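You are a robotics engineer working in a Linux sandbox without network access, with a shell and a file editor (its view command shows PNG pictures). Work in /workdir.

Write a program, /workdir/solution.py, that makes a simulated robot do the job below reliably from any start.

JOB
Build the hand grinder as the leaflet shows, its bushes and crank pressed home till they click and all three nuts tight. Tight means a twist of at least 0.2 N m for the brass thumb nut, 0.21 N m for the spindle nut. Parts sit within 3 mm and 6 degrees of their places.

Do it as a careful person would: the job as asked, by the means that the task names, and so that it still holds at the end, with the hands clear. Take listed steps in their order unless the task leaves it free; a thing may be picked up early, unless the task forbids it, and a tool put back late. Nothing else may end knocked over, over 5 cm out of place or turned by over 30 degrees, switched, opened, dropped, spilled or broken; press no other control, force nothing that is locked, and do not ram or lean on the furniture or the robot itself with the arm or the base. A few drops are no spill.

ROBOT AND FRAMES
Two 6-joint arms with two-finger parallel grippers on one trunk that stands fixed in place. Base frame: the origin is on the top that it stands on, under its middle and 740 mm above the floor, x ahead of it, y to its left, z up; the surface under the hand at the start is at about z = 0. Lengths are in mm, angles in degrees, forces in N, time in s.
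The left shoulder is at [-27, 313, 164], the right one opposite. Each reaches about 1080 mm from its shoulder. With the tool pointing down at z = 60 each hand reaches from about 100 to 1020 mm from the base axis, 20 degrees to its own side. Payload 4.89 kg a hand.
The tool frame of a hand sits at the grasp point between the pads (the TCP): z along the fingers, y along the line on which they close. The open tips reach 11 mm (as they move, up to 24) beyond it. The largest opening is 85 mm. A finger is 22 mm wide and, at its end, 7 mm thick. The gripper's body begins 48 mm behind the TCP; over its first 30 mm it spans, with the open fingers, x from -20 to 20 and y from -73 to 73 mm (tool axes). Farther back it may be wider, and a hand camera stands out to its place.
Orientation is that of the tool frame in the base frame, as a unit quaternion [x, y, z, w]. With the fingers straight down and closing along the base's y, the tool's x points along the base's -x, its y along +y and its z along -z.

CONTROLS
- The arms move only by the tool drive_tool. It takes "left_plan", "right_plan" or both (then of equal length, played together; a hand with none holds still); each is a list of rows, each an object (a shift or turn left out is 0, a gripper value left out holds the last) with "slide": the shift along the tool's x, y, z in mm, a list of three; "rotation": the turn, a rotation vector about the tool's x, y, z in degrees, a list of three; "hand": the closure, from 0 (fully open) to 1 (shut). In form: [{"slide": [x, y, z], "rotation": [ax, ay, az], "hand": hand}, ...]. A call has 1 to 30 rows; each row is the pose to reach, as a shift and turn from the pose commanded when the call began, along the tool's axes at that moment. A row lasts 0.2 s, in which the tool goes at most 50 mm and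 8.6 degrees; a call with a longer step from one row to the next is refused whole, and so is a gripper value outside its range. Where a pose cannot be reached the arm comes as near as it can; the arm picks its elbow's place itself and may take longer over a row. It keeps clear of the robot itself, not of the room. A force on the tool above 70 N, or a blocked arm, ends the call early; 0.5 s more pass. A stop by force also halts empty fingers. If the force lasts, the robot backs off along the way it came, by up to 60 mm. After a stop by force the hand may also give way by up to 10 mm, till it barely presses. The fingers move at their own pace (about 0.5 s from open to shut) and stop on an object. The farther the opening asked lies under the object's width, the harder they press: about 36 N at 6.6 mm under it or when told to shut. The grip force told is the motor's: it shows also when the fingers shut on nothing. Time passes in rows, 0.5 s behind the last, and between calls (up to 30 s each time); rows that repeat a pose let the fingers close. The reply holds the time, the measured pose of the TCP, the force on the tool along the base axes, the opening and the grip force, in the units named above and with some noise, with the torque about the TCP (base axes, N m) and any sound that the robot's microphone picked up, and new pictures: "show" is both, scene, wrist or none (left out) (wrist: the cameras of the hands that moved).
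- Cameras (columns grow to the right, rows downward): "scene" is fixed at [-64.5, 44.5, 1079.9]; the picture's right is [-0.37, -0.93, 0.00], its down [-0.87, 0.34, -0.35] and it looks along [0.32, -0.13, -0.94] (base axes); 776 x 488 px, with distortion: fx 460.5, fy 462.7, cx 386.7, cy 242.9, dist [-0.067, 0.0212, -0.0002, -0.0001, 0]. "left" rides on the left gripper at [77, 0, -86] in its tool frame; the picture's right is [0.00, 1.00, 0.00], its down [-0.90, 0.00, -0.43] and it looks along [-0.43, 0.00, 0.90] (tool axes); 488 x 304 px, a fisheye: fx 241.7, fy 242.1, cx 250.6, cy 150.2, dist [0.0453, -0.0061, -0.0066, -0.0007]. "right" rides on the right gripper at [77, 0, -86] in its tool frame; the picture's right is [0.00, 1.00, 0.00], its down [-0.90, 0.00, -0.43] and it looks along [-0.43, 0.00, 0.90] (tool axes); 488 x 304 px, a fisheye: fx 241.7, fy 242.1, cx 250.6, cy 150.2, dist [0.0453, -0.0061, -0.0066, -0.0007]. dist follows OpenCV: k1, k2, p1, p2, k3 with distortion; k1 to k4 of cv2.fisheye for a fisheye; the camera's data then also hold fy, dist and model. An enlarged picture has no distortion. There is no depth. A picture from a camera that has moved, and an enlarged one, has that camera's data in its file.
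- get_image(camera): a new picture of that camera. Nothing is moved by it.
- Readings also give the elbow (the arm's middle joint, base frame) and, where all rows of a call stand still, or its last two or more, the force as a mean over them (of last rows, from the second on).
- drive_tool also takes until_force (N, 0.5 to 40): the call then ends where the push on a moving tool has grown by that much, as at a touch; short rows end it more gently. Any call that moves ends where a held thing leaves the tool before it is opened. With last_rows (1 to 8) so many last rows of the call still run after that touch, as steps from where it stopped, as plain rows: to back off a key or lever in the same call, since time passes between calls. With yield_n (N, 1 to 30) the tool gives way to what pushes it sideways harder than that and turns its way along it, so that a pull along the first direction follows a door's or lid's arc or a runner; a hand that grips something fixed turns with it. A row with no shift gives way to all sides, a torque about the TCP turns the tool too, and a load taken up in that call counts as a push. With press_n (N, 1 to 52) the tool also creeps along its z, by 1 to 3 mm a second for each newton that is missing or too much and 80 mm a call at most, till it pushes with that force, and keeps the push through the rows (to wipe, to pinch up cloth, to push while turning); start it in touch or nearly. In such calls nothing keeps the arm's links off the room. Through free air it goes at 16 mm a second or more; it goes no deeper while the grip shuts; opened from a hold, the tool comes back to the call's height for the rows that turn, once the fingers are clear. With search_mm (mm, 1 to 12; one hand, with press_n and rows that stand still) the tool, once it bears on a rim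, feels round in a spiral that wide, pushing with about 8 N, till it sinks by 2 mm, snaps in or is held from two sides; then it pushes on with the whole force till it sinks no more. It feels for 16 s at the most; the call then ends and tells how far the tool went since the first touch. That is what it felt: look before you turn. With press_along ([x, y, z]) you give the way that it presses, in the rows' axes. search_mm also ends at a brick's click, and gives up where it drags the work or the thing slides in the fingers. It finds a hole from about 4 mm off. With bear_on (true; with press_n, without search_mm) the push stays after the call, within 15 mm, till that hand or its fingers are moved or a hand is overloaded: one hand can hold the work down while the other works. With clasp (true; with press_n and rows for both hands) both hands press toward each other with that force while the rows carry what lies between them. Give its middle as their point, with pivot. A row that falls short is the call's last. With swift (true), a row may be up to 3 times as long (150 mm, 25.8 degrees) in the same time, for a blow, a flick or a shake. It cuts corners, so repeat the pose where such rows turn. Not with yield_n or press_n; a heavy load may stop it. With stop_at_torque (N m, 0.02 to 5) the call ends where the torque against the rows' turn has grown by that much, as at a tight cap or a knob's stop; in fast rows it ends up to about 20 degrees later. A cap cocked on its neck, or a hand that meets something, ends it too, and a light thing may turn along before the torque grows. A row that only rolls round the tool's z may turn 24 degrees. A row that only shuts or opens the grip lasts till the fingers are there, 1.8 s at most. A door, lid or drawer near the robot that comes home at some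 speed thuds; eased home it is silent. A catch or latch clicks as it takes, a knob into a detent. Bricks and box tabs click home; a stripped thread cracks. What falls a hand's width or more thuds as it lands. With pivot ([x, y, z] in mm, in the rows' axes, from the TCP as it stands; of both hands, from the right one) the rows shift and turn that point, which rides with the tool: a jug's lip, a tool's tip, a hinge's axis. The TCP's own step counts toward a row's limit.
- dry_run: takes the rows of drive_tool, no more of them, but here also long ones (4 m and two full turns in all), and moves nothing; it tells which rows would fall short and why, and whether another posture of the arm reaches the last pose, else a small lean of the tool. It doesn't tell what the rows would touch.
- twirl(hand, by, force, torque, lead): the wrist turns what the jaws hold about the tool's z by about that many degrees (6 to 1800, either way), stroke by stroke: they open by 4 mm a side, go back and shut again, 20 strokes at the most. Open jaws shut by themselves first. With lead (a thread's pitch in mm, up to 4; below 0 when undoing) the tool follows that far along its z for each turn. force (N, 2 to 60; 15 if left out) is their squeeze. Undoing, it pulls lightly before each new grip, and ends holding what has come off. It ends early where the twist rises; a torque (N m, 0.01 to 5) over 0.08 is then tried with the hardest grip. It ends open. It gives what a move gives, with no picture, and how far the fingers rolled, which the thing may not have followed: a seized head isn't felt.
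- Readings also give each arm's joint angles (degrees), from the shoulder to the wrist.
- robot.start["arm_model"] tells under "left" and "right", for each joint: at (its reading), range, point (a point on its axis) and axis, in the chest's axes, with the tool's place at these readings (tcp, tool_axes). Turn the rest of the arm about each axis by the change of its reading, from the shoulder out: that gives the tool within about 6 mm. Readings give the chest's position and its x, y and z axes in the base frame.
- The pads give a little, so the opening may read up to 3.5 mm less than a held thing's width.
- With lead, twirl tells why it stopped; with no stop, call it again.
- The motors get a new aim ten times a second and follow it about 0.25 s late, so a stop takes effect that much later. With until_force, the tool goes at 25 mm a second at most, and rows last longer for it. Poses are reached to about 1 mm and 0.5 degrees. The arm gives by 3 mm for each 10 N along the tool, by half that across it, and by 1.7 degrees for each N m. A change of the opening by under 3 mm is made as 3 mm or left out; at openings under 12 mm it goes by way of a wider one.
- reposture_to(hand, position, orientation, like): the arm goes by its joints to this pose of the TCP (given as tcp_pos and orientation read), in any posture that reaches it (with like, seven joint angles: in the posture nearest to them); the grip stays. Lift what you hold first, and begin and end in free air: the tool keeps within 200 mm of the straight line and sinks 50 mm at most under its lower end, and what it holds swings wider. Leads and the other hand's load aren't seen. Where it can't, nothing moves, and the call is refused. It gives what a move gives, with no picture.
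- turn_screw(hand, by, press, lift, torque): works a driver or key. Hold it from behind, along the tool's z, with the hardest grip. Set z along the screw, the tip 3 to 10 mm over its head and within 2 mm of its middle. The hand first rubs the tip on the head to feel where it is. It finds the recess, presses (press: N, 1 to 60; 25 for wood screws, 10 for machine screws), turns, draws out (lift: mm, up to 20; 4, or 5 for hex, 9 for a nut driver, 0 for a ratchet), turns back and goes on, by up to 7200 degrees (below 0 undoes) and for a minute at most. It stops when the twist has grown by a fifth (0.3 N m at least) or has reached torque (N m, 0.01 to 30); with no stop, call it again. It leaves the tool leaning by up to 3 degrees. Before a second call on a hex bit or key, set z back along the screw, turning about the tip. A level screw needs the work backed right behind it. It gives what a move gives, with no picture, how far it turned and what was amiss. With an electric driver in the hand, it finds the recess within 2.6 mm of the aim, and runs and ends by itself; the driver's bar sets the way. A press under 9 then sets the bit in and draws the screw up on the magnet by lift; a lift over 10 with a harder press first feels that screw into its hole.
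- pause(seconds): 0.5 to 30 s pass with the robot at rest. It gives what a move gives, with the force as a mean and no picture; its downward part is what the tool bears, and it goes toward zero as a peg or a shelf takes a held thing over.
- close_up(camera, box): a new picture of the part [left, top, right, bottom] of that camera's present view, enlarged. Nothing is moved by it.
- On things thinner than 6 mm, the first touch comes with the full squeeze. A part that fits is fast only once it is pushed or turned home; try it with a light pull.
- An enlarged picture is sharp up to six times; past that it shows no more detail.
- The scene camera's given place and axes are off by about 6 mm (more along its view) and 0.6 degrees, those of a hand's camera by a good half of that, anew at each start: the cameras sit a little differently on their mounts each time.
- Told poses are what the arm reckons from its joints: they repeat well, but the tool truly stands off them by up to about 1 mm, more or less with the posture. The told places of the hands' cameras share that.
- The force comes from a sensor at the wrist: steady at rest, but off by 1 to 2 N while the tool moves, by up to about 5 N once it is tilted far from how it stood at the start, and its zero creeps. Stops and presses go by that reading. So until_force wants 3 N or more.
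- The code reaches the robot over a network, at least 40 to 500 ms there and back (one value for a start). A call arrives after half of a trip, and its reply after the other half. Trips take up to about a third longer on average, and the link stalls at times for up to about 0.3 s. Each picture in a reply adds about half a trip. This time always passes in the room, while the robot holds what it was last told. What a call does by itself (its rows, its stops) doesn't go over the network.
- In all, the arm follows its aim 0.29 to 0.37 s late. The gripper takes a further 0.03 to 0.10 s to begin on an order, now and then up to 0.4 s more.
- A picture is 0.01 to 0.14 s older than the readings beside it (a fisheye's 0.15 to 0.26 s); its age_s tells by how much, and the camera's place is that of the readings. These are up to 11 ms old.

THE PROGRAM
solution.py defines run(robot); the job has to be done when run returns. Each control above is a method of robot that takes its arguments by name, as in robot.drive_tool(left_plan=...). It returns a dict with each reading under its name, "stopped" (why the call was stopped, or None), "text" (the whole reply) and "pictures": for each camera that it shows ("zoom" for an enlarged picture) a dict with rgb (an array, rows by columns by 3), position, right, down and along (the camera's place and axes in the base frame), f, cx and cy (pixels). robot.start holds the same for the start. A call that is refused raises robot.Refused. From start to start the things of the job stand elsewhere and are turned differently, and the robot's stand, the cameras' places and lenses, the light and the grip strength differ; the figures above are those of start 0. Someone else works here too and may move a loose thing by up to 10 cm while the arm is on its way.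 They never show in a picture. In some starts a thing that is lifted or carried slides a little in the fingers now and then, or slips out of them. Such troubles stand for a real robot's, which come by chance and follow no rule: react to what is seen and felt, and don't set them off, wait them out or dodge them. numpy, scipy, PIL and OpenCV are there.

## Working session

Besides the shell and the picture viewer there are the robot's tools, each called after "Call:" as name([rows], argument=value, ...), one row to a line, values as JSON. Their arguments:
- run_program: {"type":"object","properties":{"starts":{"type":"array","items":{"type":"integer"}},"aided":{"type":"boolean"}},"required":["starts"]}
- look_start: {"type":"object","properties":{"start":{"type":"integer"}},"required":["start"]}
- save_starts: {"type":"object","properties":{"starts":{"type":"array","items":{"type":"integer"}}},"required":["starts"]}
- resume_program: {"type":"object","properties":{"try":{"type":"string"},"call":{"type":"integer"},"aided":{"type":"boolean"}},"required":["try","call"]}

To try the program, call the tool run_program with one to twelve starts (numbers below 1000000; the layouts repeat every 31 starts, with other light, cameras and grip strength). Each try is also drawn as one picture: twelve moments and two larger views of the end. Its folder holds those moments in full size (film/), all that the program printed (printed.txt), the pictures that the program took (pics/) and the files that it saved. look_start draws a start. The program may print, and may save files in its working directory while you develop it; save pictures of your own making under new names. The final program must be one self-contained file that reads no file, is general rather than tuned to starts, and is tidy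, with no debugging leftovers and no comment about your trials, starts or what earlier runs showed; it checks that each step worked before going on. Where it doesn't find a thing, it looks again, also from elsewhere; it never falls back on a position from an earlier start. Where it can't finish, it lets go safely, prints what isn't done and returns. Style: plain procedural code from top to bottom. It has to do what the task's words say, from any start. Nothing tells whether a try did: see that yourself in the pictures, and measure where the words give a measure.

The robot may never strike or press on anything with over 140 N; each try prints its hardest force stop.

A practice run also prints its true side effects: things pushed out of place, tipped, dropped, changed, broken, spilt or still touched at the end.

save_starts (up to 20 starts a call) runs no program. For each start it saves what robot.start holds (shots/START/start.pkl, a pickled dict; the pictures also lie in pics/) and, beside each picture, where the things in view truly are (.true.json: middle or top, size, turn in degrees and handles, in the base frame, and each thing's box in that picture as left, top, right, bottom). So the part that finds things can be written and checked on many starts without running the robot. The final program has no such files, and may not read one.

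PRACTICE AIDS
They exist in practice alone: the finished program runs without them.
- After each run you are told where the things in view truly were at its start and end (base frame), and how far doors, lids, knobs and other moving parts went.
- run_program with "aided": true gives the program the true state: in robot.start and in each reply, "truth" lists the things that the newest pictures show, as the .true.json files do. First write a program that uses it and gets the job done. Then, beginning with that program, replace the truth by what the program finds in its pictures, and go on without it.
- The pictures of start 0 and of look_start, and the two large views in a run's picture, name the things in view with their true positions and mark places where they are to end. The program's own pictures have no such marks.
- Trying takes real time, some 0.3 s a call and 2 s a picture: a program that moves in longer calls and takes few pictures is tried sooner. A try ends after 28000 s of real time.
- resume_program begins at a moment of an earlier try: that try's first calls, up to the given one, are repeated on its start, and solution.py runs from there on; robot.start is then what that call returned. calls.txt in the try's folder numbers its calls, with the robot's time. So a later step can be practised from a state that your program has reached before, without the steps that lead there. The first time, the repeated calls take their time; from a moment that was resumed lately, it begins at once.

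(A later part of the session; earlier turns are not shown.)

View /workdir/tmp/a.png

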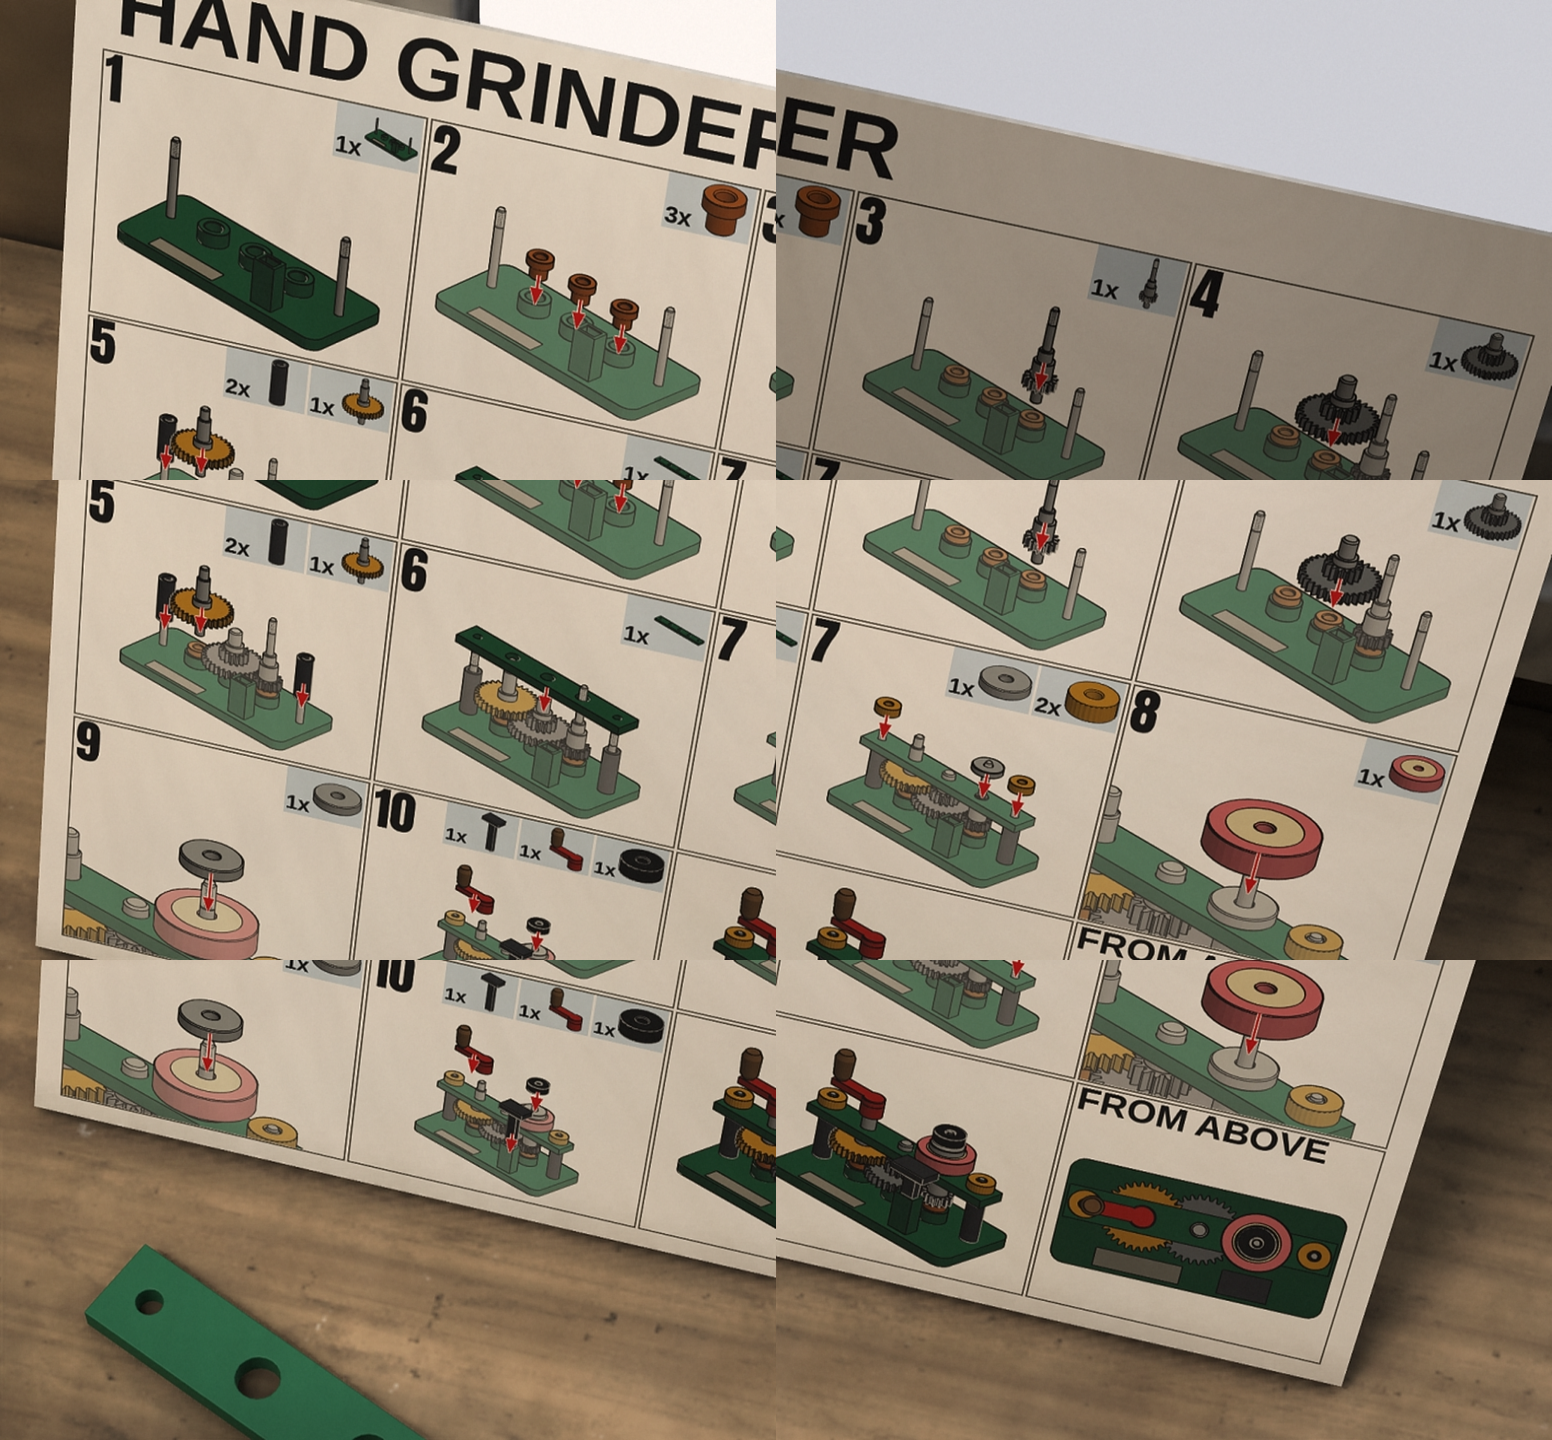

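```bash
cd /workdir; cat > tmp/lay.py <<'E'
import json,glob,pickle,numpy as np
from collections import defaultdict
D=defaultdict(list)
for i in range(20):
    seen={}
    for f in glob.glob(f'shots/{i}/pics/*.true.json'):
        for t in json.load(open(f))['things']:
            seen[(t['name'],tuple(t['centre']))]=t
    for k,t in seen.items(): D[t['name']].append((i,t))
for n,l in D.items():
    print(n,len(l),l[0][1]['size'], set(k for i,t in l for k in t))
    print('  ','; '.join(f"{i}:{int(t['centre'][0])},{int(t['centre'][1])},{int(t['centre'][2])} y{int(t['yaw'])}"+(f" T{t['tilt']}" if t['tilt'] else '') for i,t in l))
for i in range(20):
    s=pickle.load(open(f'shots/{i}/start.pkl','rb'))
    print(i,s['left_tcp_pos'],s['right_tcp_pos'],s['arm_model']['left']['point'][0],s['arm_model']['right']['point'][0],s['left_joint angles'],s['right_joint angles'],[ (round(s['pictures'][c]['f'],1),s['pictures'][c]['cx']) for c in ('left','right')])
E
python3 tmp/lay.py
```

```text
grinder bed 20 [220.0, 102.0, 97.0] {'tilt', 'centre', 'yaw', 'size', 'foot_top_z', 'box', 'name'}
   0:183,-56,49 y-39; 1:168,-128,49 y19; 2:312,-564,49 y-87; 3:287,-31,49 y70; 4:205,-48,49 y78; 5:174,181,49 y-27; 6:317,73,49 y-83; 7:246,105,49 y-89; 8:257,-15,49 y-13; 9:282,-39,49 y-96; 10:251,-68,49 y-88; 11:187,93,49 y-86; 12:290,29,49 y91; 13:193,-187,49 y-100; 14:311,24,49 y-90; 15:292,139,49 y-87; 16:299,35,49 y-102; 17:304,-36,49 y-89; 18:271,-25,49 y-74; 19:190,18,49 y-173
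drive gear 20 [67.0, 67.0, 92.0] {'tilt', 'centre', 'yaw', 'size', 'foot_top_z', 'box', 'name'}
   0:492,325,46 y-107; 1:231,67,46 y-4; 2:393,-376,46 y65; 3:353,362,46 y75; 4:163,214,46 y107; 5:133,537,46 y-112; 6:547,347,46 y144; 7:198,534,46 y159; 8:539,340,46 y-54; 9:151,198,46 y-94; 10:431,332,46 y179; 11:218,419,46 y-123; 12:356,532,46 y150; 13:200,99,46 y42; 14:524,393,46 y121; 15:427,567,46 y169; 16:378,495,46 y83; 17:320,248,46 y-156; 18:250,379,46 y32; 19:528,262,46 y20
double gear 20 [67.0, 67.0, 68.0] {'tilt', 'centre', 'yaw', 'size', 'foot_top_z', 'box', 'name'}
   0:424,228,31 y98 T33; 1:324,101,34 y-78; 2:188,-303,34 y-67; 3:90,204,34 y27; 4:521,187,34 y11; 5:319,614,34 y-162; 6:337,446,31 y-143 T33; 7:389,388,40 y-77; 8:291,293,34 y83; 9:289,392,34 y170; 10:123,241,34 y94; 11:519,334,34 y172; 12:555,402,34 y173; 13:340,412,31 y138 T32; 14:249,395,34 y-79; 15:304,583,34 y-80; 16:575,410,34 y-117; 17:197,154,34 y-101; 18:410,22,34 y-3; 19:421,53,34 y-36
pinion spindle 20 [31.0, 31.0, 111.0] {'tilt', 'centre', 'yaw', 'size', 'foot_top_z', 'box', 'name'}
   0:138,141,56 y-151; 1:234,-248,56 y-130; 2:214,-588,56 y91; 3:208,165,56 y167; 4:323,-90,56 y98; 5:496,311,12 y-69 T98; 6:214,-35,56 y151; 7:222,300,56 y36; 8:308,191,56 y35; 9:365,461,56 y-93; 10:258,97,56 y87; 11:307,242,56 y105; 12:309,234,56 y-105; 13:158,177,12 y56 T98; 14:309,552,56 y-34; 15:184,188,56 y113; 16:337,275,56 y-88; 17:206,335,56 y-75; 18:314,136,56 y7; 19:345,-68,56 y-52
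spacer pillar 40 [18.0, 18.0, 56.0] {'tilt', 'centre', 'yaw', 'size', 'foot_top_z', 'box', 'name'}
   0:369,-212,50 y-95; 0:364,-267,50 y-95; 1:448,-298,50 y-90; 1:448,-353,50 y-90; 2:435,-747,50 y-89; 2:436,-802,50 y-89; 3:465,-233,50 y-93; 3:462,-288,50 y-93; 4:439,-375,50 y-90; 4:439,-430,50 y-90; 5:376,-18,50 y-72; 5:394,-70,50 y-72; 6:430,-170,50 y-90; 6:430,-225,50 y-90; 7:374,-155,50 y-102; 7:362,-209,50 y-102; 8:378,-168,50 y-92; 8:375,-223,50 y-92; 9:430,-170,50 y-91; 9:429,-225,50 y-91; 10:364,-219,50 y-93; 10:361,-273,50 y-93; 11:446,-146,50 y-87; 11:449,-201,50 y-87; 12:423,-126,50 y-89; 12:424,-181,50 y-89; 13:462,-226,50 y-98; 13:454,-280,50 y-98; 14:413,-127,50 y-85; 14:418,-182,50 y-85; 15:441,-60,50 y-92; 15:439,-115,50 y-92; 16:447,-173,50 y-91; 16:446,-228,50 y-91; 17:437,-252,50 y-92; 17:436,-307,50 y-92; 18:451,-248,50 y-93; 18:448,-303,50 y-93; 19:443,-232,50 y-90; 19:444,-287,50 y-90
bridge bar 20 [214.0, 32.0, 10.0] {'tilt', 'centre', 'yaw', 'size', 'foot_top_z', 'box', 'name'}
   0:401,-52,5 y-83; 1:420,-150,5 y-90; 2:442,-596,5 y112; 3:456,-70,5 y-86; 4:460,-196,5 y93; 5:423,177,5 y-98; 6:429,70,5 y-91; 7:382,133,5 y-113; 8:442,44,5 y-82; 9:393,28,5 y85; 10:352,-69,5 y-88; 11:458,74,5 y-81; 12:398,37,5 y-94; 13:395,14,5 y120; 14:415,65,5 y-92; 15:428,92,5 y117; 16:424,74,5 y98; 17:420,-44,5 y-102; 18:97,-221,5 y116; 19:197,-164,5 y173
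steel flange 39 [34.0, 34.0, 8.0] {'tilt', 'centre', 'yaw', 'size', 'foot_top_z', 'box', 'name'}
   0:95,-240,4 y23; 0:166,-491,4 y168; 1:353,-104,4 y52; 1:327,-345,4 y63; 2:342,-723,4 y-161; 2:130,-661,4 y-29; 3:348,-210,4 y46; 3:247,-313,4 y72; 4:356,-318,4 y-113; 4:258,-240,4 y-29; 5:543,-194,4 y-118; 6:198,162,4 y-143; 6:577,-217,4 y-111; 7:175,-129,4 y151; 7:179,-231,4 y-79; 8:132,154,4 y174; 8:494,-321,4 y-144; 9:251,-370,4 y158; 9:224,-232,4 y84; 10:426,-62,4 y163; 10:155,-146,4 y-127; 11:532,-212,4 y61; 11:648,-269,4 y10; 12:170,-84,4 y-139; 12:238,-270,4 y58; 13:301,-497,4 y-42; 13:628,-415,4 y-71; 14:173,0,4 y-162; 14:520,-234,4 y148; 15:279,339,4 y-101; 15:24,78,4 y8; 16:182,-183,4 y-49; 16:171,134,4 y-91; 17:572,-260,4 y166; 17:207,-156,4 y-173; 18:553,-334,4 y-74; 18:258,-395,4 y-78; 19:282,-336,4 y-32; 19:602,-417,4 y-53
small grindstone 20 [56.0, 56.0, 16.0] {'tilt', 'centre', 'yaw', 'size', 'foot_top_z', 'box', 'name'}
   0:201,-385,8 y163; 1:270,-457,8 y-4; 2:314,-890,8 y-178; 3:340,-385,8 y-3; 4:273,-560,8 y142; 5:66,-113,8 y-120; 6:201,-105,8 y91; 7:246,-76,8 y9; 8:268,-399,8 y34; 9:293,-474,8 y-140; 10:283,-492,8 y-87; 11:351,-275,8 y146; 12:49,-163,8 y101; 13:337,-394,8 y-67; 14:251,-254,8 y-9; 15:182,50,8 y-110; 16:272,-315,8 y-142; 17:383,-553,8 y54; 18:281,-223,8 y-128; 19:390,-562,8 y-121
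tool rest 20 [40.0, 24.0, 84.0] {'tilt', 'centre', 'yaw', 'size', 'foot_top_z', 'box', 'name'}
   0:573,-434,42 y-68; 1:263,-632,42 y-115; 2:327,-1045,42 y-123; 3:420,-518,42 y-168; 4:529,-535,42 y176; 5:172,15,42 y143; 6:320,-368,42 y149; 7:455,-261,42 y149; 8:128,-125,42 y179; 9:259,-301,42 y177; 10:226,-222,42 y-143; 11:289,-390,42 y152; 12:593,-326,42 y-47; 13:473,-508,42 y-18; 14:172,-137,42 y112; 15:303,-256,42 y126; 16:300,-218,42 y-32; 17:172,-315,42 y-133; 18:284,-467,42 y-14; 19:300,-258,42 y72
bronze bush 57 [23.0, 23.0, 22.0] {'tilt', 'centre', 'yaw', 'size', 'foot_top_z', 'box', 'name'}
   0:193,125,11 y-21; 0:232,198,11 y125; 0:215,286,11 y-158; 1:202,-8,11 y133; 1:286,231,11 y-69; 1:488,200,11 y138; 2:453,-282,11 y79; 2:135,-542,11 y66; 3:547,224,11 y-51; 3:187,294,11 y169; 3:134,46,11 y98; 4:316,10,11 y53; 4:317,161,11 y6; 4:174,125,11 y-136; 5:266,347,11 y30; 5:295,493,11 y-112; 5:362,133,11 y38; 6:178,245,11 y-117; 6:236,250,11 y-97; 6:280,317,11 y83; 7:273,389,11 y9; 7:23,243,11 y-34; 7:292,294,11 y146; 8:152,97,11 y18; 8:162,274,11 y-35; 8:315,425,11 y-24; 9:258,280,11 y-51; 9:253,213,11 y-40; 9:284,151,11 y-94; 10:79,-46,11 y133; 10:136,129,11 y-93; 10:211,78,11 y-176; 11:542,462,11 y67; 11:229,325,11 y77; 11:309,359,11 y18; 12:231,412,11 y52; 12:78,249,11 y-88; 12:148,135,11 y-137; 13:233,274,11 y-87; 13:295,-60,11 y-77; 13:435,255,11 y83; 14:210,136,11 y119; 15:153,287,11 y-94; 15:446,264,11 y59; 15:199,361,11 y-77; 16:247,319,11 y-161; 16:89,101,11 y-117; 16:152,278,11 y119; 17:207,20,11 y9; 17:286,384,11 y156; 17:108,41,11 y21; 18:206,-190,11 y-126; 18:302,279,11 y107; 18:121,103,11 y15; 19:170,-88,11 y24; 19:227,187,11 y-41; 19:280,205,11 y34
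brass thumb nut 39 [27.0, 27.0, 14.0] {'tilt', 'centre', 'yaw', 'size', 'foot_top_z', 'box', 'name'}
   0:250,-217,7 y-86; 0:439,-410,7 y80; 1:542,-413,7 y25; 1:341,-427,7 y163; 2:246,-719,7 y-97; 2:310,-808,7 y63; 3:92,-31,7 y-119; 3:275,-238,7 y67; 4:109,-274,7 y71; 4:589,-466,7 y149; 5:266,-51,7 y-97; 5:364,-302,7 y137; 6:217,-232,7 y-110; 6:135,-291,7 y-143; 7:375,-24,7 y114; 7:74,120,7 y-132; 8:227,93,7 y-117; 8:72,-162,7 y72; 9:175,70,7 y-73; 9:622,-272,7 y114; 10:441,-294,7 y6; 10:77,-203,7 y-55; 11:187,-92,7 y149; 11:293,102,7 y-46; 12:484,47,7 y-20; 12:141,82,7 y151; 13:440,-162,7 y-136; 13:352,-282,7 y8; 14:469,-13,7 y22; 14:521,-326,7 y-124; 15:150,133,7 y126; 15:365,-296,7 y15; 16:252,244,7 y-34; 17:290,-238,7 y-146; 17:272,-510,7 y-64; 18:412,-139,7 y15; 18:385,-58,7 y-34; 19:238,-467,7 y79; 19:463,-73,7 y67
spindle nut 3 [31.0, 31.0, 15.0] {'tilt', 'centre', 'yaw', 'size', 'foot_top_z', 'box', 'name'}
   2:233,-945,8 y165; 5:250,31,8 y132; 16:254,-122,8 y-13
hand crank 1 [60.0, 22.0, 56.0] {'tilt', 'centre', 'yaw', 'size', 'foot_top_z', 'box', 'name'}
   14:429,-316,50 y95
leaflet 1 [420.0, 193.0, 265.0] {'tilt', 'centre', 'yaw', 'size', 'foot_top_z', 'box', 'name'}
   14:633,44,133 y-89
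0 [387.9, -19.5, 332.2] [465.7, -495.5, 309.2] [60.0, 420.0, 0.0] [60.0, -420.0, 0.0] [39.1, 5.4, 0.0, 86.5, 91.9, 90.0, 39.1] [-29.5, -13.8, 0.0, 107.5, 93.8, 90.0, -29.5] [(241.7, 250.6), (241.7, 250.6)]
1 [384.9, -51.9, 317.8] [406.5, -615.0, 253.6] [60.0, 420.0, 0.0] [60.0, -420.0, 0.0] [42.0, 9.0, 0.0, 84.5, 93.5, 90.0, 42.0] [-49.1, -15.0, 0.0, 116.6, 101.6, 90.0, -49.2] [(241.7, 250.6), (241.7, 250.6)]
2 [560.3, -7.8, 340.5] [207.6, -917.5, 304.9] [60.0, 420.0, 0.0] [60.0, -420.0, 0.0] [28.8, 21.2, 0.0, 65.6, 86.7, 90.0, 28.8] [-88.5, 1.5, 0.0, 94.6, 96.2, 90.0, -88.5] [(241.7, 250.6), (241.7, 250.6)]
3 [560.3, 31.5, 335.5] [520.1, -353.0, 252.5] [60.0, 420.0, 0.0] [60.0, -420.0, 0.0] [25.6, 17.4, 0.0, 71.4, 88.9, 90.0, 25.6] [-8.5, -4.8, 0.0, 108.5, 103.7, 90.0, -8.5] [(241.7, 250.6), (241.7, 250.6)]
4 [551.7, -102.3, 243.1] [312.1, -784.7, 305.9] [60.0, 420.0, 0.0] [60.0, -420.0, 0.0] [36.0, 30.4, 0.0, 66.2, 96.6, 90.0, 36.0] [-72.9, -9.2, 0.0, 104.4, 95.3, 90.1, -72.9] [(241.7, 250.6), (241.7, 250.6)]
5 [360.6, 501.8, 306.6] [653.5, -281.9, 271.1] [60.0, 420.0, 0.0] [60.0, -420.0, 0.0] [-40.8, -29.7, 0.0, 117.4, 87.7, 90.0, -40.9] [0.4, 14.6, 0.0, 84.5, 99.0, 90.0, 0.4] [(241.7, 250.6), (241.7, 250.6)]
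6 [514.0, 225.7, 325.3] [574.4, -285.8, 316.7] [60.0, 420.0, 0.0] [60.0, -420.0, 0.0] [7.5, -2.1, 0.0, 95.2, 93.0, 90.0, 7.5] [0.0, 3.2, 0.0, 91.2, 94.3, 90.0, 0.0] [(241.7, 250.6), (241.7, 250.6)]
7 [592.6, 428.7, 365.2] [559.6, -39.2, 280.9] [60.0, 420.0, 0.0] [60.0, -420.0, 0.0] [-15.5, 3.2, 0.0, 84.1, 87.3, 90.1, -15.4] [25.0, 17.0, 0.0, 80.0, 97.1, 90.0, 25.0] [(241.7, 250.6), (241.7, 250.6)]
8 [561.1, 10.1, 254.0] [405.7, -454.0, 247.8] [60.0, 420.0, 0.0] [60.0, -420.0, 0.0] [27.4, 20.3, 0.0, 79.5, 99.8, 90.0, 27.4] [-28.4, -23.1, 0.0, 122.6, 99.6, 89.9, -28.2] [(241.7, 250.6), (241.7, 250.6)]
9 [561.6, 5.5, 333.3] [502.8, -489.0, 303.3] [60.0, 420.0, 0.0] [60.0, -420.0, 0.0] [27.7, 19.9, 0.0, 68.4, 88.3, 90.0, 27.7] [-26.3, -8.5, 0.0, 104.2, 95.8, 90.0, -26.2] [(241.7, 250.6), (241.7, 250.6)]
10 [383.9, -58.2, 378.4] [472.5, -517.0, 339.8] [60.0, 420.0, 0.0] [60.0, -420.0, 0.0] [42.5, 9.7, 0.0, 74.8, 84.5, 90.0, 42.5] [-31.7, -12.2, 0.0, 101.8, 89.6, 90.0, -31.7] [(241.7, 250.6), (241.7, 250.6)]
11 [593.3, 243.2, 277.3] [529.3, -184.9, 325.0] [60.0, 420.0, 0.0] [60.0, -420.0, 0.0] [4.5, 8.0, 0.0, 91.7, 99.7, 90.0, 4.6] [11.8, 2.2, 0.0, 90.9, 93.1, 90.0, 11.7] [(241.7, 250.6), (241.7, 250.6)]
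12 [556.2, 71.4, 344.8] [663.4, -448.6, 309.6] [60.0, 420.0, 0.0] [60.0, -420.0, 0.0] [22.3, 13.6, 0.0, 75.0, 88.6, 90.0, 22.3] [-15.5, 13.3, 0.0, 80.6, 93.9, 90.0, -15.6] [(241.7, 250.6), (241.7, 250.6)]
13 [385.0, -52.0, 331.1] [211.1, -326.1, 323.7] [60.0, 420.0, 0.0] [60.0, -420.0, 0.0] [41.9, 8.9, 0.0, 82.6, 91.5, 90.0, 41.9] [-17.1, -54.1, 0.0, 121.2, 67.1, 90.0, -17.0] [(241.7, 250.6), (241.7, 250.6)]
14 [553.2, 93.3, 326.2] [531.4, -493.3, 311.5] [60.0, 420.0, 0.0] [60.0, -420.0, 0.0] [20.5, 11.5, 0.0, 80.3, 91.8, 90.0, 20.5] [-25.2, -4.5, 0.0, 99.5, 95.1, 90.0, -25.1] [(241.7, 250.6), (241.7, 250.6)]
15 [494.8, 384.4, 374.0] [554.4, -85.6, 319.9] [60.0, 420.0, 0.0] [60.0, -420.0, 0.0] [-13.2, -10.2, 0.0, 95.2, 85.1, 90.0, -13.2] [21.1, 12.2, 0.0, 80.4, 92.6, 90.0, 21.1] [(241.7, 250.6), (241.7, 250.6)]
16 [639.3, 101.0, 262.7] [560.8, -482.3, 334.7] [60.0, 420.0, 0.0] [60.0, -420.0, 0.0] [17.2, 22.0, 0.0, 75.8, 97.8, 90.0, 17.2] [-22.5, -0.7, 0.0, 92.5, 91.8, 90.0, -22.6] [(241.7, 250.6), (241.7, 250.6)]
17 [561.0, -8.0, 335.0] [421.5, -370.5, 377.2] [60.0, 420.0, 0.0] [60.0, -420.0, 0.0] [28.8, 21.2, 0.0, 66.3, 87.6, 90.0, 28.8] [-13.8, -20.5, 0.0, 102.1, 81.7, 90.0, -13.7] [(241.7, 250.6), (241.7, 250.6)]
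18 [560.5, 26.2, 317.5] [588.7, -465.2, 318.4] [60.0, 420.0, 0.0] [60.0, -420.0, 0.0] [26.0, 17.9, 0.0, 73.4, 91.3, 90.0, 26.1] [-19.5, 3.0, 0.0, 91.1, 94.2, 90.0, -19.5] [(241.7, 250.6), (241.7, 250.6)]
19 [473.4, -35.1, 247.5] [416.4, -440.8, 254.2] [60.0, 420.0, 0.0] [60.0, -420.0, 0.0] [35.2, 16.0, 0.0, 86.2, 102.3, 90.0, 35.2] [-25.5, -21.6, 0.0, 120.8, 99.3, 90.0, -25.5] [(241.7, 250.6), (241.7, 250.6)]
```

```bash
cd /workdir; mkdir -p dev; cat > dev/ex.py <<'E'
"""Exploration helpers (development only)."""
import numpy as np, cv2, time, pickle
from scipy.spatial.transform import Rotation as Rot
R0=np.diag([-1.,1,-1])
S={}
def down(yaw,pitch=0):
    return Rot.from_euler('z',yaw,degrees=True).as_matrix()@R0@Rot.from_euler('y',pitch,degrees=True).as_matrix()
def note(r):
    for k,v in r.items():
        if k.startswith(('left_','right_')) or k=='t': S[k]=v
    return r
def pose(h):
    return np.array(S[h+'_tcp_pos'],float),Rot.from_quat(S[h+'_orientation']).as_matrix()
def short(r,h):
    extra=[l for l in r['text'].split('\n') if not l.startswith(('left','right','chest','t:'))]
    return f"t={r.get('t')} p={r.get(h+'_tcp_pos')} q={r.get(h+'_orientation')} F={r.get(h+'_wrist_force')} T={r.get(h+'_ft_torque')} gap={r.get(h+'_finger_gap')} g={r.get(h+'_grip_force')} stop={r.get('stopped')} {extra}"
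def move(robot,h,p,R=None,hand=None,step=40,rstep=8,hold=0,**kw):
    p0,Ra=pose(h)
    if R is None: R=Ra
    d=Ra.T@(np.array(p,float)-p0); rv=Rot.from_matrix(Ra.T@R).as_rotvec(degrees=True)
    n=max(1,int(np.ceil(max(np.linalg.norm(d)/step,np.linalg.norm(rv)/rstep))))
    m=min(n,30-hold)
    rows=[{'slide':(d*i/n).tolist(),'rotation':(rv*i/n).tolist()} for i in range(1,m+1)]
    rows+=[dict(rows[-1]) for _ in range(hold)]
    if hand is not None:
        for r in rows: r['hand']=hand
    r=note(robot.drive_tool(**{h+'_plan':rows},**kw))
    if m<n and not r['stopped']: return move(robot,h,p,R,hand,step,rstep,hold,**kw)
    return r
def grip(robot,h,c,n=4):
    return note(robot.drive_tool(**{h+'_plan':[{'hand':c}]*n}))
CAMP=np.array([77.,0,-86]); CAMR=np.array([[0,1,0],[-0.9026,0,-0.4305],[-0.4305,0,0.9026]])
def proj(pic,P):
    P=np.atleast_2d(P); q=(P-pic['position'])@np.array([pic['right'],pic['down'],pic['along']]).T
    if pic.get('model')=='fisheye':
        r=np.hypot(q[:,0],q[:,1]); t=np.arctan2(r,q[:,2]); k=pic['dist']
        td=t*(1+k[0]*t**2+k[1]*t**4+k[2]*t**6+k[3]*t**8); s=td/np.maximum(r,1e-9)
        return np.c_[pic['cx']+pic['f']*q[:,0]*s,pic['cy']+pic['fy']*q[:,1]*s]
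    return np.c_[pic['cx']+pic['f']*q[:,0]/q[:,2],pic['cy']+pic.get('fy',pic['f'])*q[:,1]/q[:,2]]
def truth(r):
    return r['truth']
E
cat > solution.py <<'E'
import sys; sys.path.insert(0,'/workdir/dev')
from ex import *
def run(robot):
    note(robot.start)
    print(type(robot.start['truth']), str(robot.start['truth'])[:600])
    t0=time.time()
    h='right'
    # start 3
    items=[('bed',(287,-31,20),150),('bridge',(456,-70,10),140),('pillars',(463,-260,50),60),('crank',(458,-400,50),60),('stone',(340,-385,8),45),('flange',(348,-210,4),30),('nut',(275,-238,7),30),('rest',(420,-518,42),60)]
    for name,c,rad in items:
        for pitch,yaw in ((25.5,0),(-15,30)):
            R=down(yaw,pitch)
            along=R@CAMR[2]
            dist=280 if rad>100 else 230
            cam=np.array(c)-along*dist
            p=cam-R@CAMP
            if p[2]<150:
                cam=np.array(c)-along*(dist+(150-p[2])/-along[2]); p=cam-R@CAMP
            dist=np.linalg.norm(cam-c)
            r=move(robot,h,p,R,hold=1)
            print(name,short(r,h),time.time()-t0)
            w=max(41,min(240,242*rad/dist*1.2))
            r=robot.close_up(camera=h,box=[250-w,150-w*.62,250+w,150+w*.62])
            print(r['text'],{k:(v.shape if k=='rgb' else v) for k,v in r['pictures']['zoom'].items()},time.time()-t0)
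            print([(t['name'],t['centre']) for t in r.get('truth',[])])
E
```

```text
(no output)
```

Call:
run_program(starts=[3], aided=true)

```text
start 3: the program ran to its end; ended at 37 s after 32 calls; force stops 0; side effects: none; picture: runs/005_start3/film.png
truly, at the start (base frame, mm): grinder bed middle [287.0, -31.0, 49.0], turned 70.0 degrees; drive gear middle [353.0, 362.0, 46.0], turned 75.0 degrees; double gear middle [90.0, 204.0, 34.0], turned 27.0 degrees; pinion spindle middle [208.0, 165.0, 56.0], turned 167.0 degrees; spacer pillar middle [465.0, -233.0, 50.0], turned -93.0 degrees; spacer pillar middle [462.0, -288.0, 50.0], turned -93.0 degrees; bridge bar middle [456.0, -70.0, 5.0], turned -86.0 degrees; steel flange middle [348.0, -210.0, 4.0], turned 46.0 degrees; small grindstone middle [340.0, -385.0, 8.0], turned -3.0 degrees; steel flange middle [247.0, -313.0, 4.0], turned 72.0 degrees; tool rest middle [420.0, -518.0, 42.0], turned -168.0 degrees; bronze bush middle [547.0, 224.0, 11.0], turned -51.0 degrees; bronze bush middle [187.0, 294.0, 11.0], turned 169.0 degrees; bronze bush middle [134.0, 46.0, 11.0], turned 98.0 degrees; brass thumb nut middle [92.0, -31.0, 7.0], turned -119.0 degrees; brass thumb nut middle [275.0, -238.0, 7.0], turned 67.0 degrees
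truly, at the end (base frame, mm): grinder bed middle [287.0, -31.0, 49.0], turned 70.0 degrees; drive gear middle [353.0, 362.0, 46.0], turned 75.0 degrees; double gear middle [90.0, 204.0, 34.0], turned 27.0 degrees; pinion spindle middle [208.0, 165.0, 56.0], turned 167.0 degrees; spacer pillar middle [465.0, -233.0, 50.0], turned -93.0 degrees; spacer pillar middle [462.0, -288.0, 50.0], turned -93.0 degrees; bridge bar middle [456.0, -70.0, 5.0], turned -86.0 degrees; steel flange middle [348.0, -210.0, 4.0], turned 46.0 degrees; small grindstone middle [340.0, -385.0, 8.0], turned -3.0 degrees; steel flange middle [247.0, -313.0, 4.0], turned 72.0 degrees; tool rest middle [420.0, -518.0, 42.0], turned -168.0 degrees; bronze bush middle [547.0, 224.0, 11.0], turned -51.0 degrees; bronze bush middle [187.0, 294.0, 11.0], turned 169.0 degrees; bronze bush middle [134.0, 46.0, 11.0], turned 98.0 degrees; brass thumb nut middle [275.0, -238.0, 7.0], turned 67.0 degrees; spindle nut middle [164.0, -92.0, 8.0], turned 96.0 degrees
247.0, -313.0, 4.0]), ('tool rest', [420.0, -518.0, 42.0]), ('bronze bush', [547.0, 224.0, 11.0]), ('bronze bush', [187.0, 294.0, 11.0]), ('bronze bush', [134.0, 46.0, 11.0]), ('brass thumb nut', [92.0, -31.0, 7.0]), ('brass thumb nut', [275.0, -238.0, 7.0])]
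rest t=34.8 p=[452.0, -518.3, 161.5] q=[-0.001, 0.976, -0.001, -0.22] F=[0.4, -0.3, 0.1] T=[0.01, 0.03, -0.02] gap=85.2 g=0.1 stop=None [] 19.801936388015747
3.09 times; it has an f, cx and cy of its own {'position': array([ 418.7, -517.8,  273.3]), 'right': array([-0.0036,  1.    , -0.0026]), 'down': array([1.    , 0.0036, 0.0032]), 'along': array([ 0.0032, -0.0026, -1.    ]), 'f': 747.0, 'cx': 245.9, 'cy': 244.4, 'age_s': 0.229, 'rgb': (488, 488, 3)} 20.35646414756775
[('grinder bed', [287.0, -31.0, 49.0]), ('drive gear', [353.0, 362.0, 46.0]), ('double gear', [90.0, 204.0, 34.0]), ('pinion spindle', [208.0, 165.0, 56.0]), ('spacer pillar', [465.0, -233.0, 50.0]), ('spacer pillar', [462.0, -288.0, 50.0]), ('bridge bar', [456.0, -70.0, 5.0]), ('steel flange', [348.0, -210.0, 4.0]), ('small grindstone', [340.0, -385.0, 8.0]), ('steel flange', [247.0, -313.0, 4.0]), ('tool rest', [420.0, -518.0, 42.0]), ('bronze bush', [547.0, 224.0, 11.0]), ('bronze bush', [187.0, 294.0, 11.0]), ('bronze bush', [134.0, 46.0, 11.0]), ('brass thumb nut', [92.0, -31.0, 7.0]), ('brass thumb nut', [275.0, -238.0, 7.0])]
rest t=37.1 p=[374.5, -544.1, 154.6] q=[-0.255, 0.958, 0.034, 0.127] F=[0.1, 0.3, 0.2] T=[-0.04, 0.05, -0.01] gap=85.2 g=0.0 stop=None [] 21.02450966835022
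3.09 times; it has an f, cx and cy of its own {'position': array([ 290.3, -591.8,  218.7]), 'right': array([-4.986e-01,  8.668e-01, -2.000e-04]), 'down': array([0.658 , 0.3787, 0.6509]), 'along': array([ 0.5643,  0.3245, -0.7592]), 'f': 747.0, 'cx': 245.9, 'cy': 244.4, 'age_s': 0.223, 'rgb': (488, 488, 3)} 21.744804620742798
[('grinder bed', [287.0, -31.0, 49.0]), ('drive gear', [353.0, 362.0, 46.0]), ('double gear', [90.0, 204.0, 34.0]), ('pinion spindle', [208.0, 165.0, 56.0]), ('spacer pillar', [465.0, -233.0, 50.0]), ('spacer pillar', [462.0, -288.0, 50.0]), ('bridge bar', [456.0, -70.0, 5.0]), ('steel flange', [348.0, -210.0, 4.0]), ('small grindstone', [340.0, -385.0, 8.0]), ('steel flange', [247.0, -313.0, 4.0]), ('tool rest', [420.0, -518.0, 42.0]), ('bronze bush', [547.0, 224.0, 11.0]), ('bronze bush', [187.0, 294.0, 11.0]), ('bronze bush', [134.0, 46.0, 11.0]), ('brass thumb nut', [92.0, -31.0, 7.0]), ('brass thumb nut', [275.0, -238.0, 7.0])]
```

```bash
cd /workdir; cat > dev/mont.py <<'E'
import sys,cv2,numpy as np,glob,os
# mont.py cols size files...
cols=int(sys.argv[1]); sz=int(sys.argv[2]); fs=sys.argv[3:]
ims=[]
for f in fs:
    im=cv2.imread(f); s=sz/im.shape[1]; im=cv2.resize(im,None,fx=s,fy=s,interpolation=cv2.INTER_AREA if s<1 else cv2.INTER_CUBIC)
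    cv2.putText(im,os.path.basename(f)[:-4],(3,14),0,0.45,(0,255,255),1); ims.append(im)
H=max(i.shape[0] for i in ims)
ims=[cv2.copyMakeBorder(i,0,H-i.shape[0],0,sz-i.shape[1],0) for i in ims]
while len(ims)%cols: ims.append(np.zeros_like(ims[0]))
cv2.imwrite('/workdir/tmp/a.png',np.vstack([np.hstack(ims[i:i+cols]) for i in range(0,len(ims),cols)]))
E
python3 dev/mont.py 4 488 runs/005_start3/pics/*zoom.png; head -c 2500 runs/005_start3/printed.txt
```

```text
<class 'list'> [{'name': 'grinder bed', 'centre': [287.0, -31.0, 49.0], 'size': [220.0, 102.0, 97.0], 'yaw': 70.0, 'tilt': 0, 'foot_top_z': [0.0, 97.0]}, {'name': 'drive gear', 'centre': [353.0, 362.0, 46.0], 'size': [67.0, 67.0, 92.0], 'yaw': 75.0, 'tilt': 0, 'foot_top_z': [0.0, 92.0]}, {'name': 'double gear', 'centre': [90.0, 204.0, 34.0], 'size': [67.0, 67.0, 68.0], 'yaw': 27.0, 'tilt': 0, 'foot_top_z': [0.0, 68.0]}, {'name': 'pinion spindle', 'centre': [208.0, 165.0, 56.0], 'size': [31.0, 31.0, 111.0], 'yaw': 167.0, 'tilt': 0, 'foot_top_z': [0.0, 111.0]}, {'name': 'spacer pillar', 'centre': [465.0, -233.
bed t=2.9 p=[319.1, -31.3, 189.0] q=[0.0, 0.975, -0.001, -0.222] F=[0.2, -0.4, 0.6] T=[0.03, -0.03, -0.02] gap=85.2 g=0.1 stop=None [] 0.7555654048919678
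1.30 times; it has an f, cx and cy of its own {'position': array([286.5, -31. , 300.9]), 'right': array([-0.0023,  1.    , -0.0016]), 'down': array([1.0e+00, 2.3e-03, 3.0e-04]), 'along': array([ 3.0e-04, -1.6e-03, -1.0e+00]), 'f': 313.6, 'cx': 245.0, 'cy': 244.2, 'age_s': 0.234, 'rgb': (488, 488, 3)} 1.3960375785827637
[('grinder bed', [287.0, -31.0, 49.0]), ('drive gear', [353.0, 362.0, 46.0]), ('double gear', [90.0, 204.0, 34.0]), ('pinion spindle', [208.0, 165.0, 56.0]), ('spacer pillar', [465.0, -233.0, 50.0]), ('spacer pillar', [462.0, -288.0, 50.0]), ('bridge bar', [456.0, -70.0, 5.0]), ('steel flange', [348.0, -210.0, 4.0]), ('small grindstone', [340.0, -385.0, 8.0]), ('steel flange', [247.0, -313.0, 4.0]), ('tool rest', [420.0, -518.0, 42.0]), ('bronze bush', [547.0, 224.0, 11.0]), ('bronze bush', [187.0, 294.0, 11.0]), ('bronze bush', [134.0, 46.0, 11.0]), ('brass thumb nut', [92.0, -31.0, 7.0]), ('brass thumb nut', [275.0, -238.0, 7.0])]
bed t=5.2 p=[213.8, -73.7, 169.6] q=[-0.255, 0.958, 0.036, 0.126] F=[0.5, 0.6, 0.3] T=[-0.06, 0.09, -0.01] gap=85.2 g=0.0 stop=None [] 2.098184823989868
1.30 times; it has an f, cx and cy of its own {'position': array([ 129.6, -121.6,  233.9]), 'right': array([-0.4982,  0.867 ,  0.0036]), 'down': array([0.659 , 0.376 , 0.6514]), 'along': array([ 0.5635,  0.327 , -0.7588]), 'f': 313.6, 'cx': 245.0, 'cy': 244.2, 'age_s': 0.239, 'rgb': (488, 488, 3)} 2.8791518211364746
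[('grinder bed', [287.0, -31.0, 49.0]), ('drive gear', [353.0, 362.0, 46.0]), ('double gear', [90.0, 204.0, 34.0]), ('pinion spindle', [208.0, 165.0, 56.0]), ('spacer pillar', [465.0, -233.0, 50.0]), ('spacer pillar', [462.0, -288.0, 50.0]), ('bridge bar', [456.0, -70.0, 5.0]), ('steel flange', [
```

View /workdir/tmp/a.png

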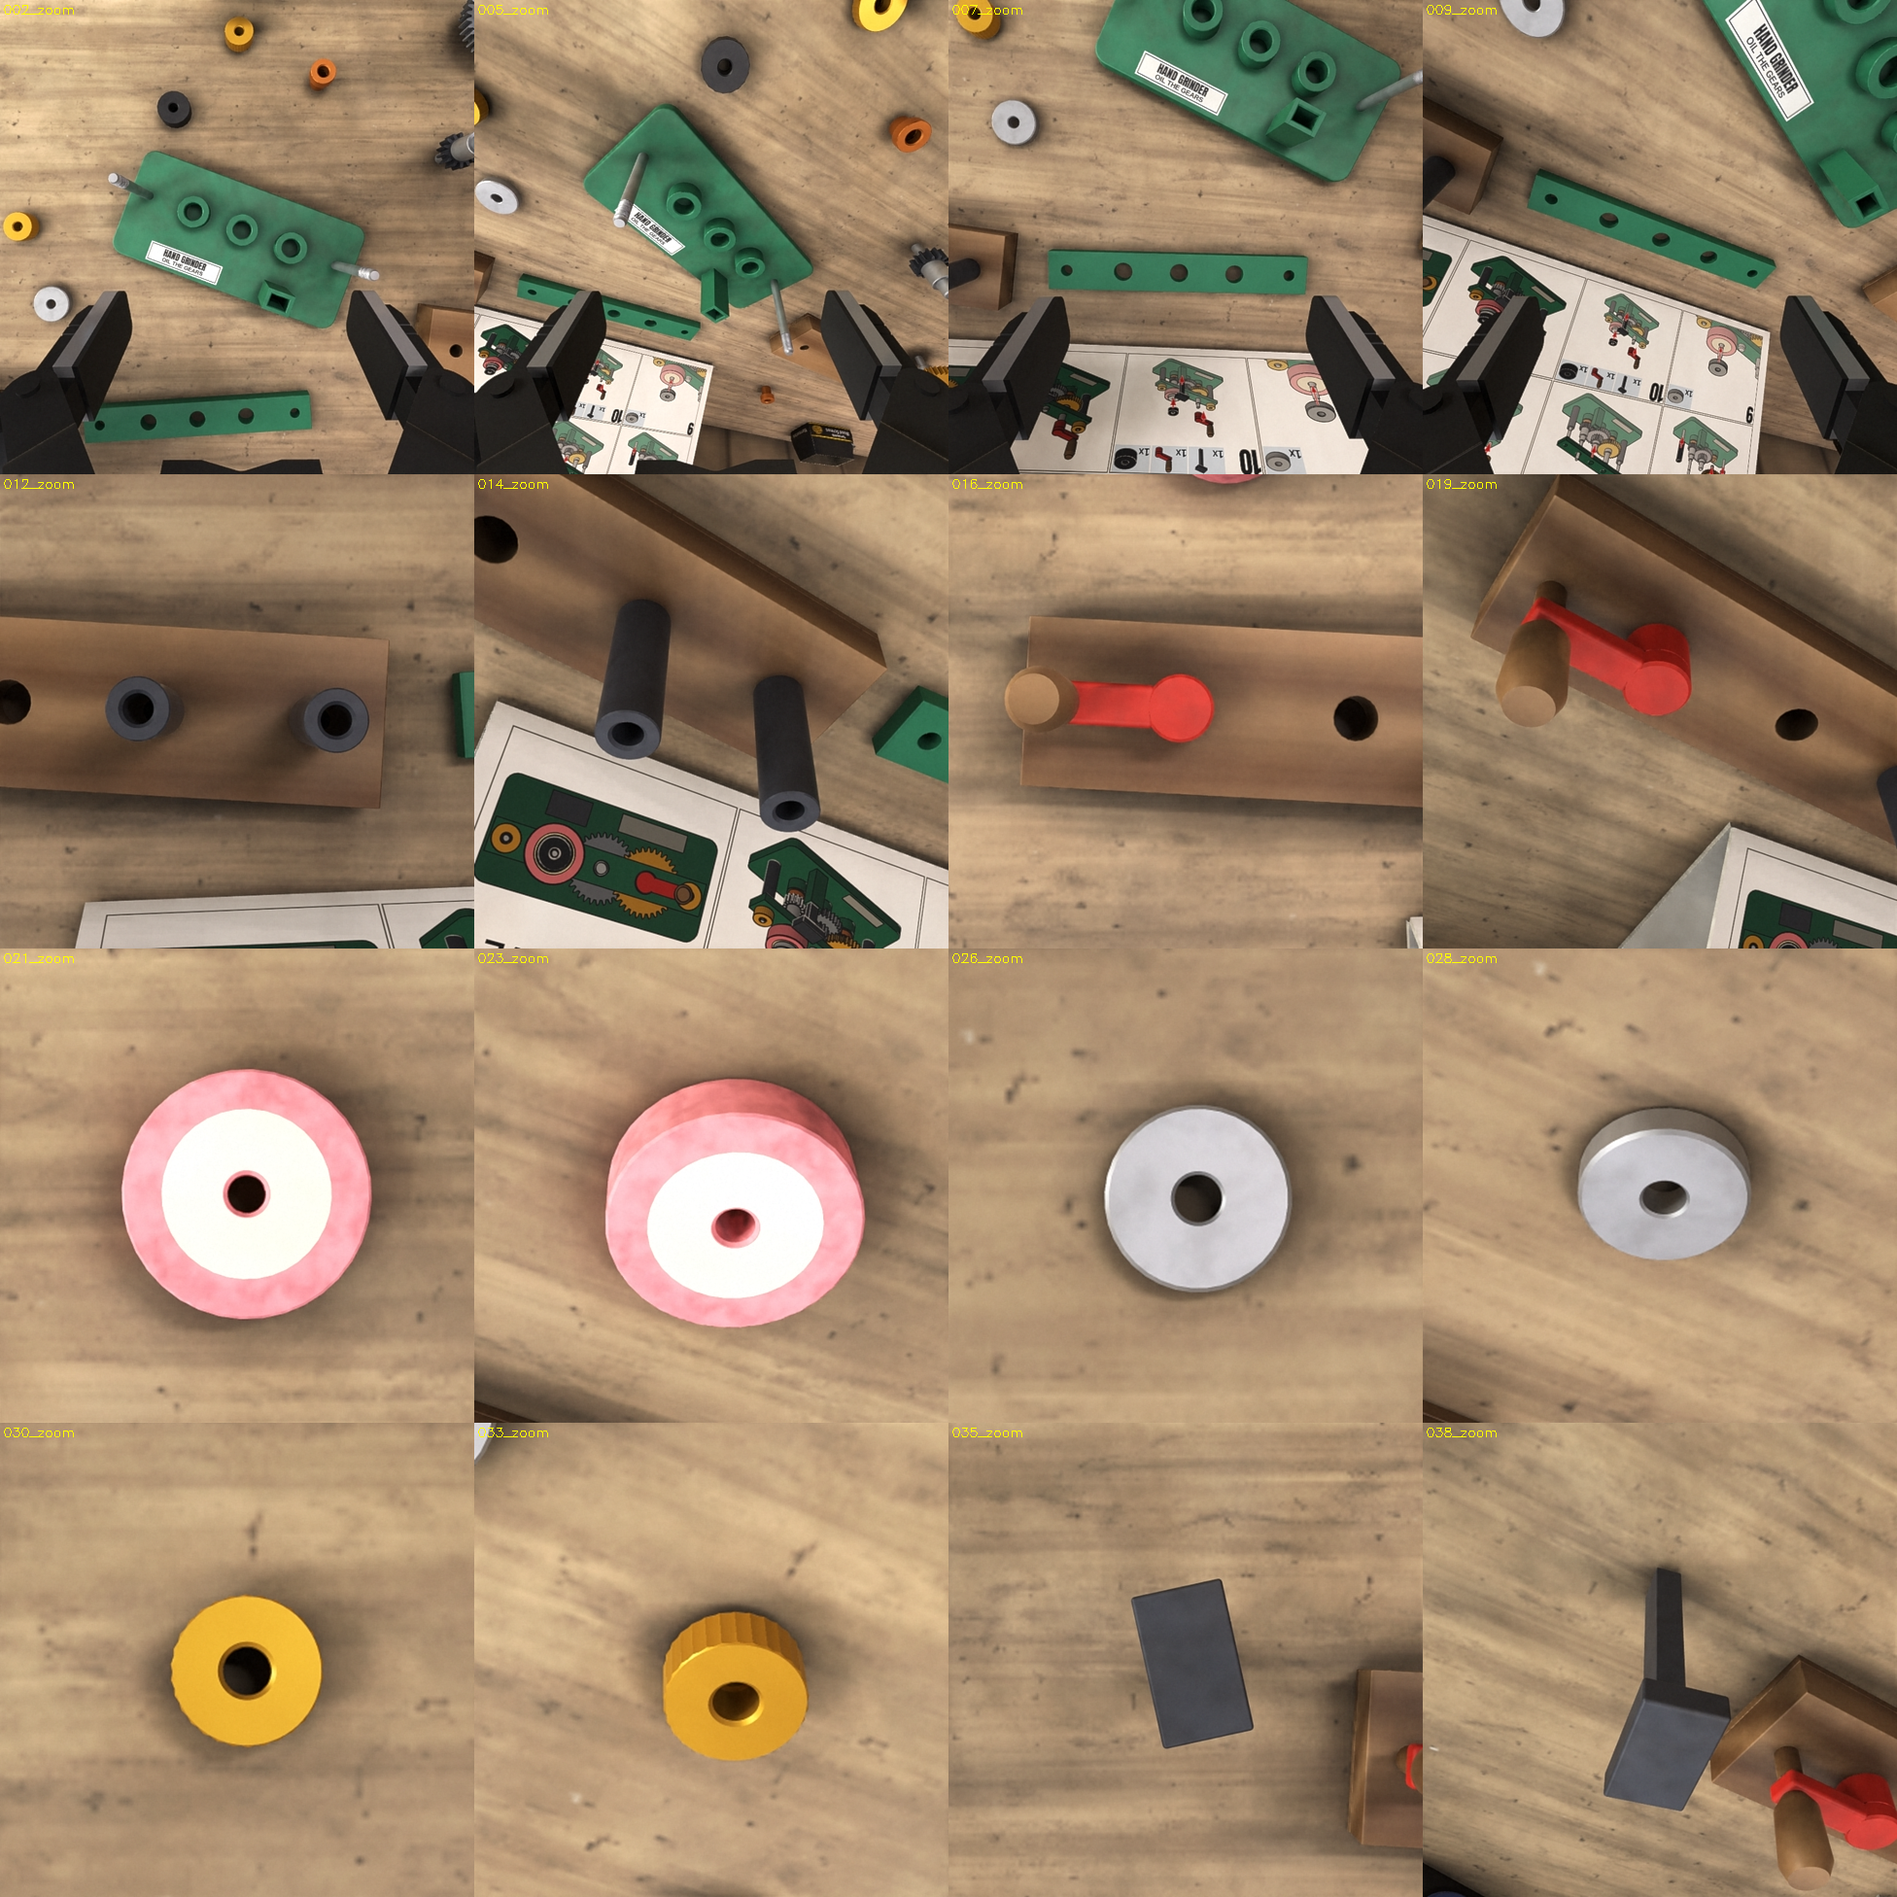

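```bash
cd /workdir; cat > solution.py <<'E'
import sys; sys.path.insert(0,'/workdir/dev')
from ex import *
def run(robot):
    note(robot.start)
    t0=time.time()
    # start 4
    def view(h,name,c,rad,pitch,yaw,dist):
        R=down(yaw,pitch)
        along=R@CAMR[2]
        cam=np.array(c)-along*dist
        p=cam-R@CAMP
        cur=pose(h)[0]
        move(robot,h,[cur[0],cur[1],max(cur[2],200)])
        move(robot,h,[p[0],p[1],max(p[2],200)],R)
        r=move(robot,h,p,R,hold=1)
        print(name,short(r,h),p.round())
        w=max(41,min(240,242*rad/dist*1.2))
        r=robot.close_up(camera=h,box=[250-w,150-w,250+w,150+w] if w<150 else [250-w,0,250+w,300])
        print(r['text'],r['pictures']['zoom']['rgb'].shape)
    h='left'
    move(robot,h,[400,100,300])
    view(h,'dg',(521,187,34),45,25.5,0,260)
    view(h,'dg',(521,187,34),45,-20,-30,260)
    view(h,'dg',(521,187,34),45,-45,-50,280)
    view(h,'bush',(317,161,11),20,25.5,-45,250)
    view(h,'bush',(317,161,11),20,-45,-130,290)
    view(h,'drive',(163,214,46),55,25.5,-70,260)
    view(h,'drive',(163,214,46),55,-45,-170,280)
    view(h,'pin',(323,-90,56),65,25.5,-60,260)
    view(h,'pin',(323,-90,56),65,-45,-75,260)
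    view(h,'bed',(205,-48,30),115,25.5,-100,270)
    view(h,'bed',(205,-48,40),115,-45,-170,280)
    r=robot.get_image(camera='scene')
E
```

```text
(no output)
```

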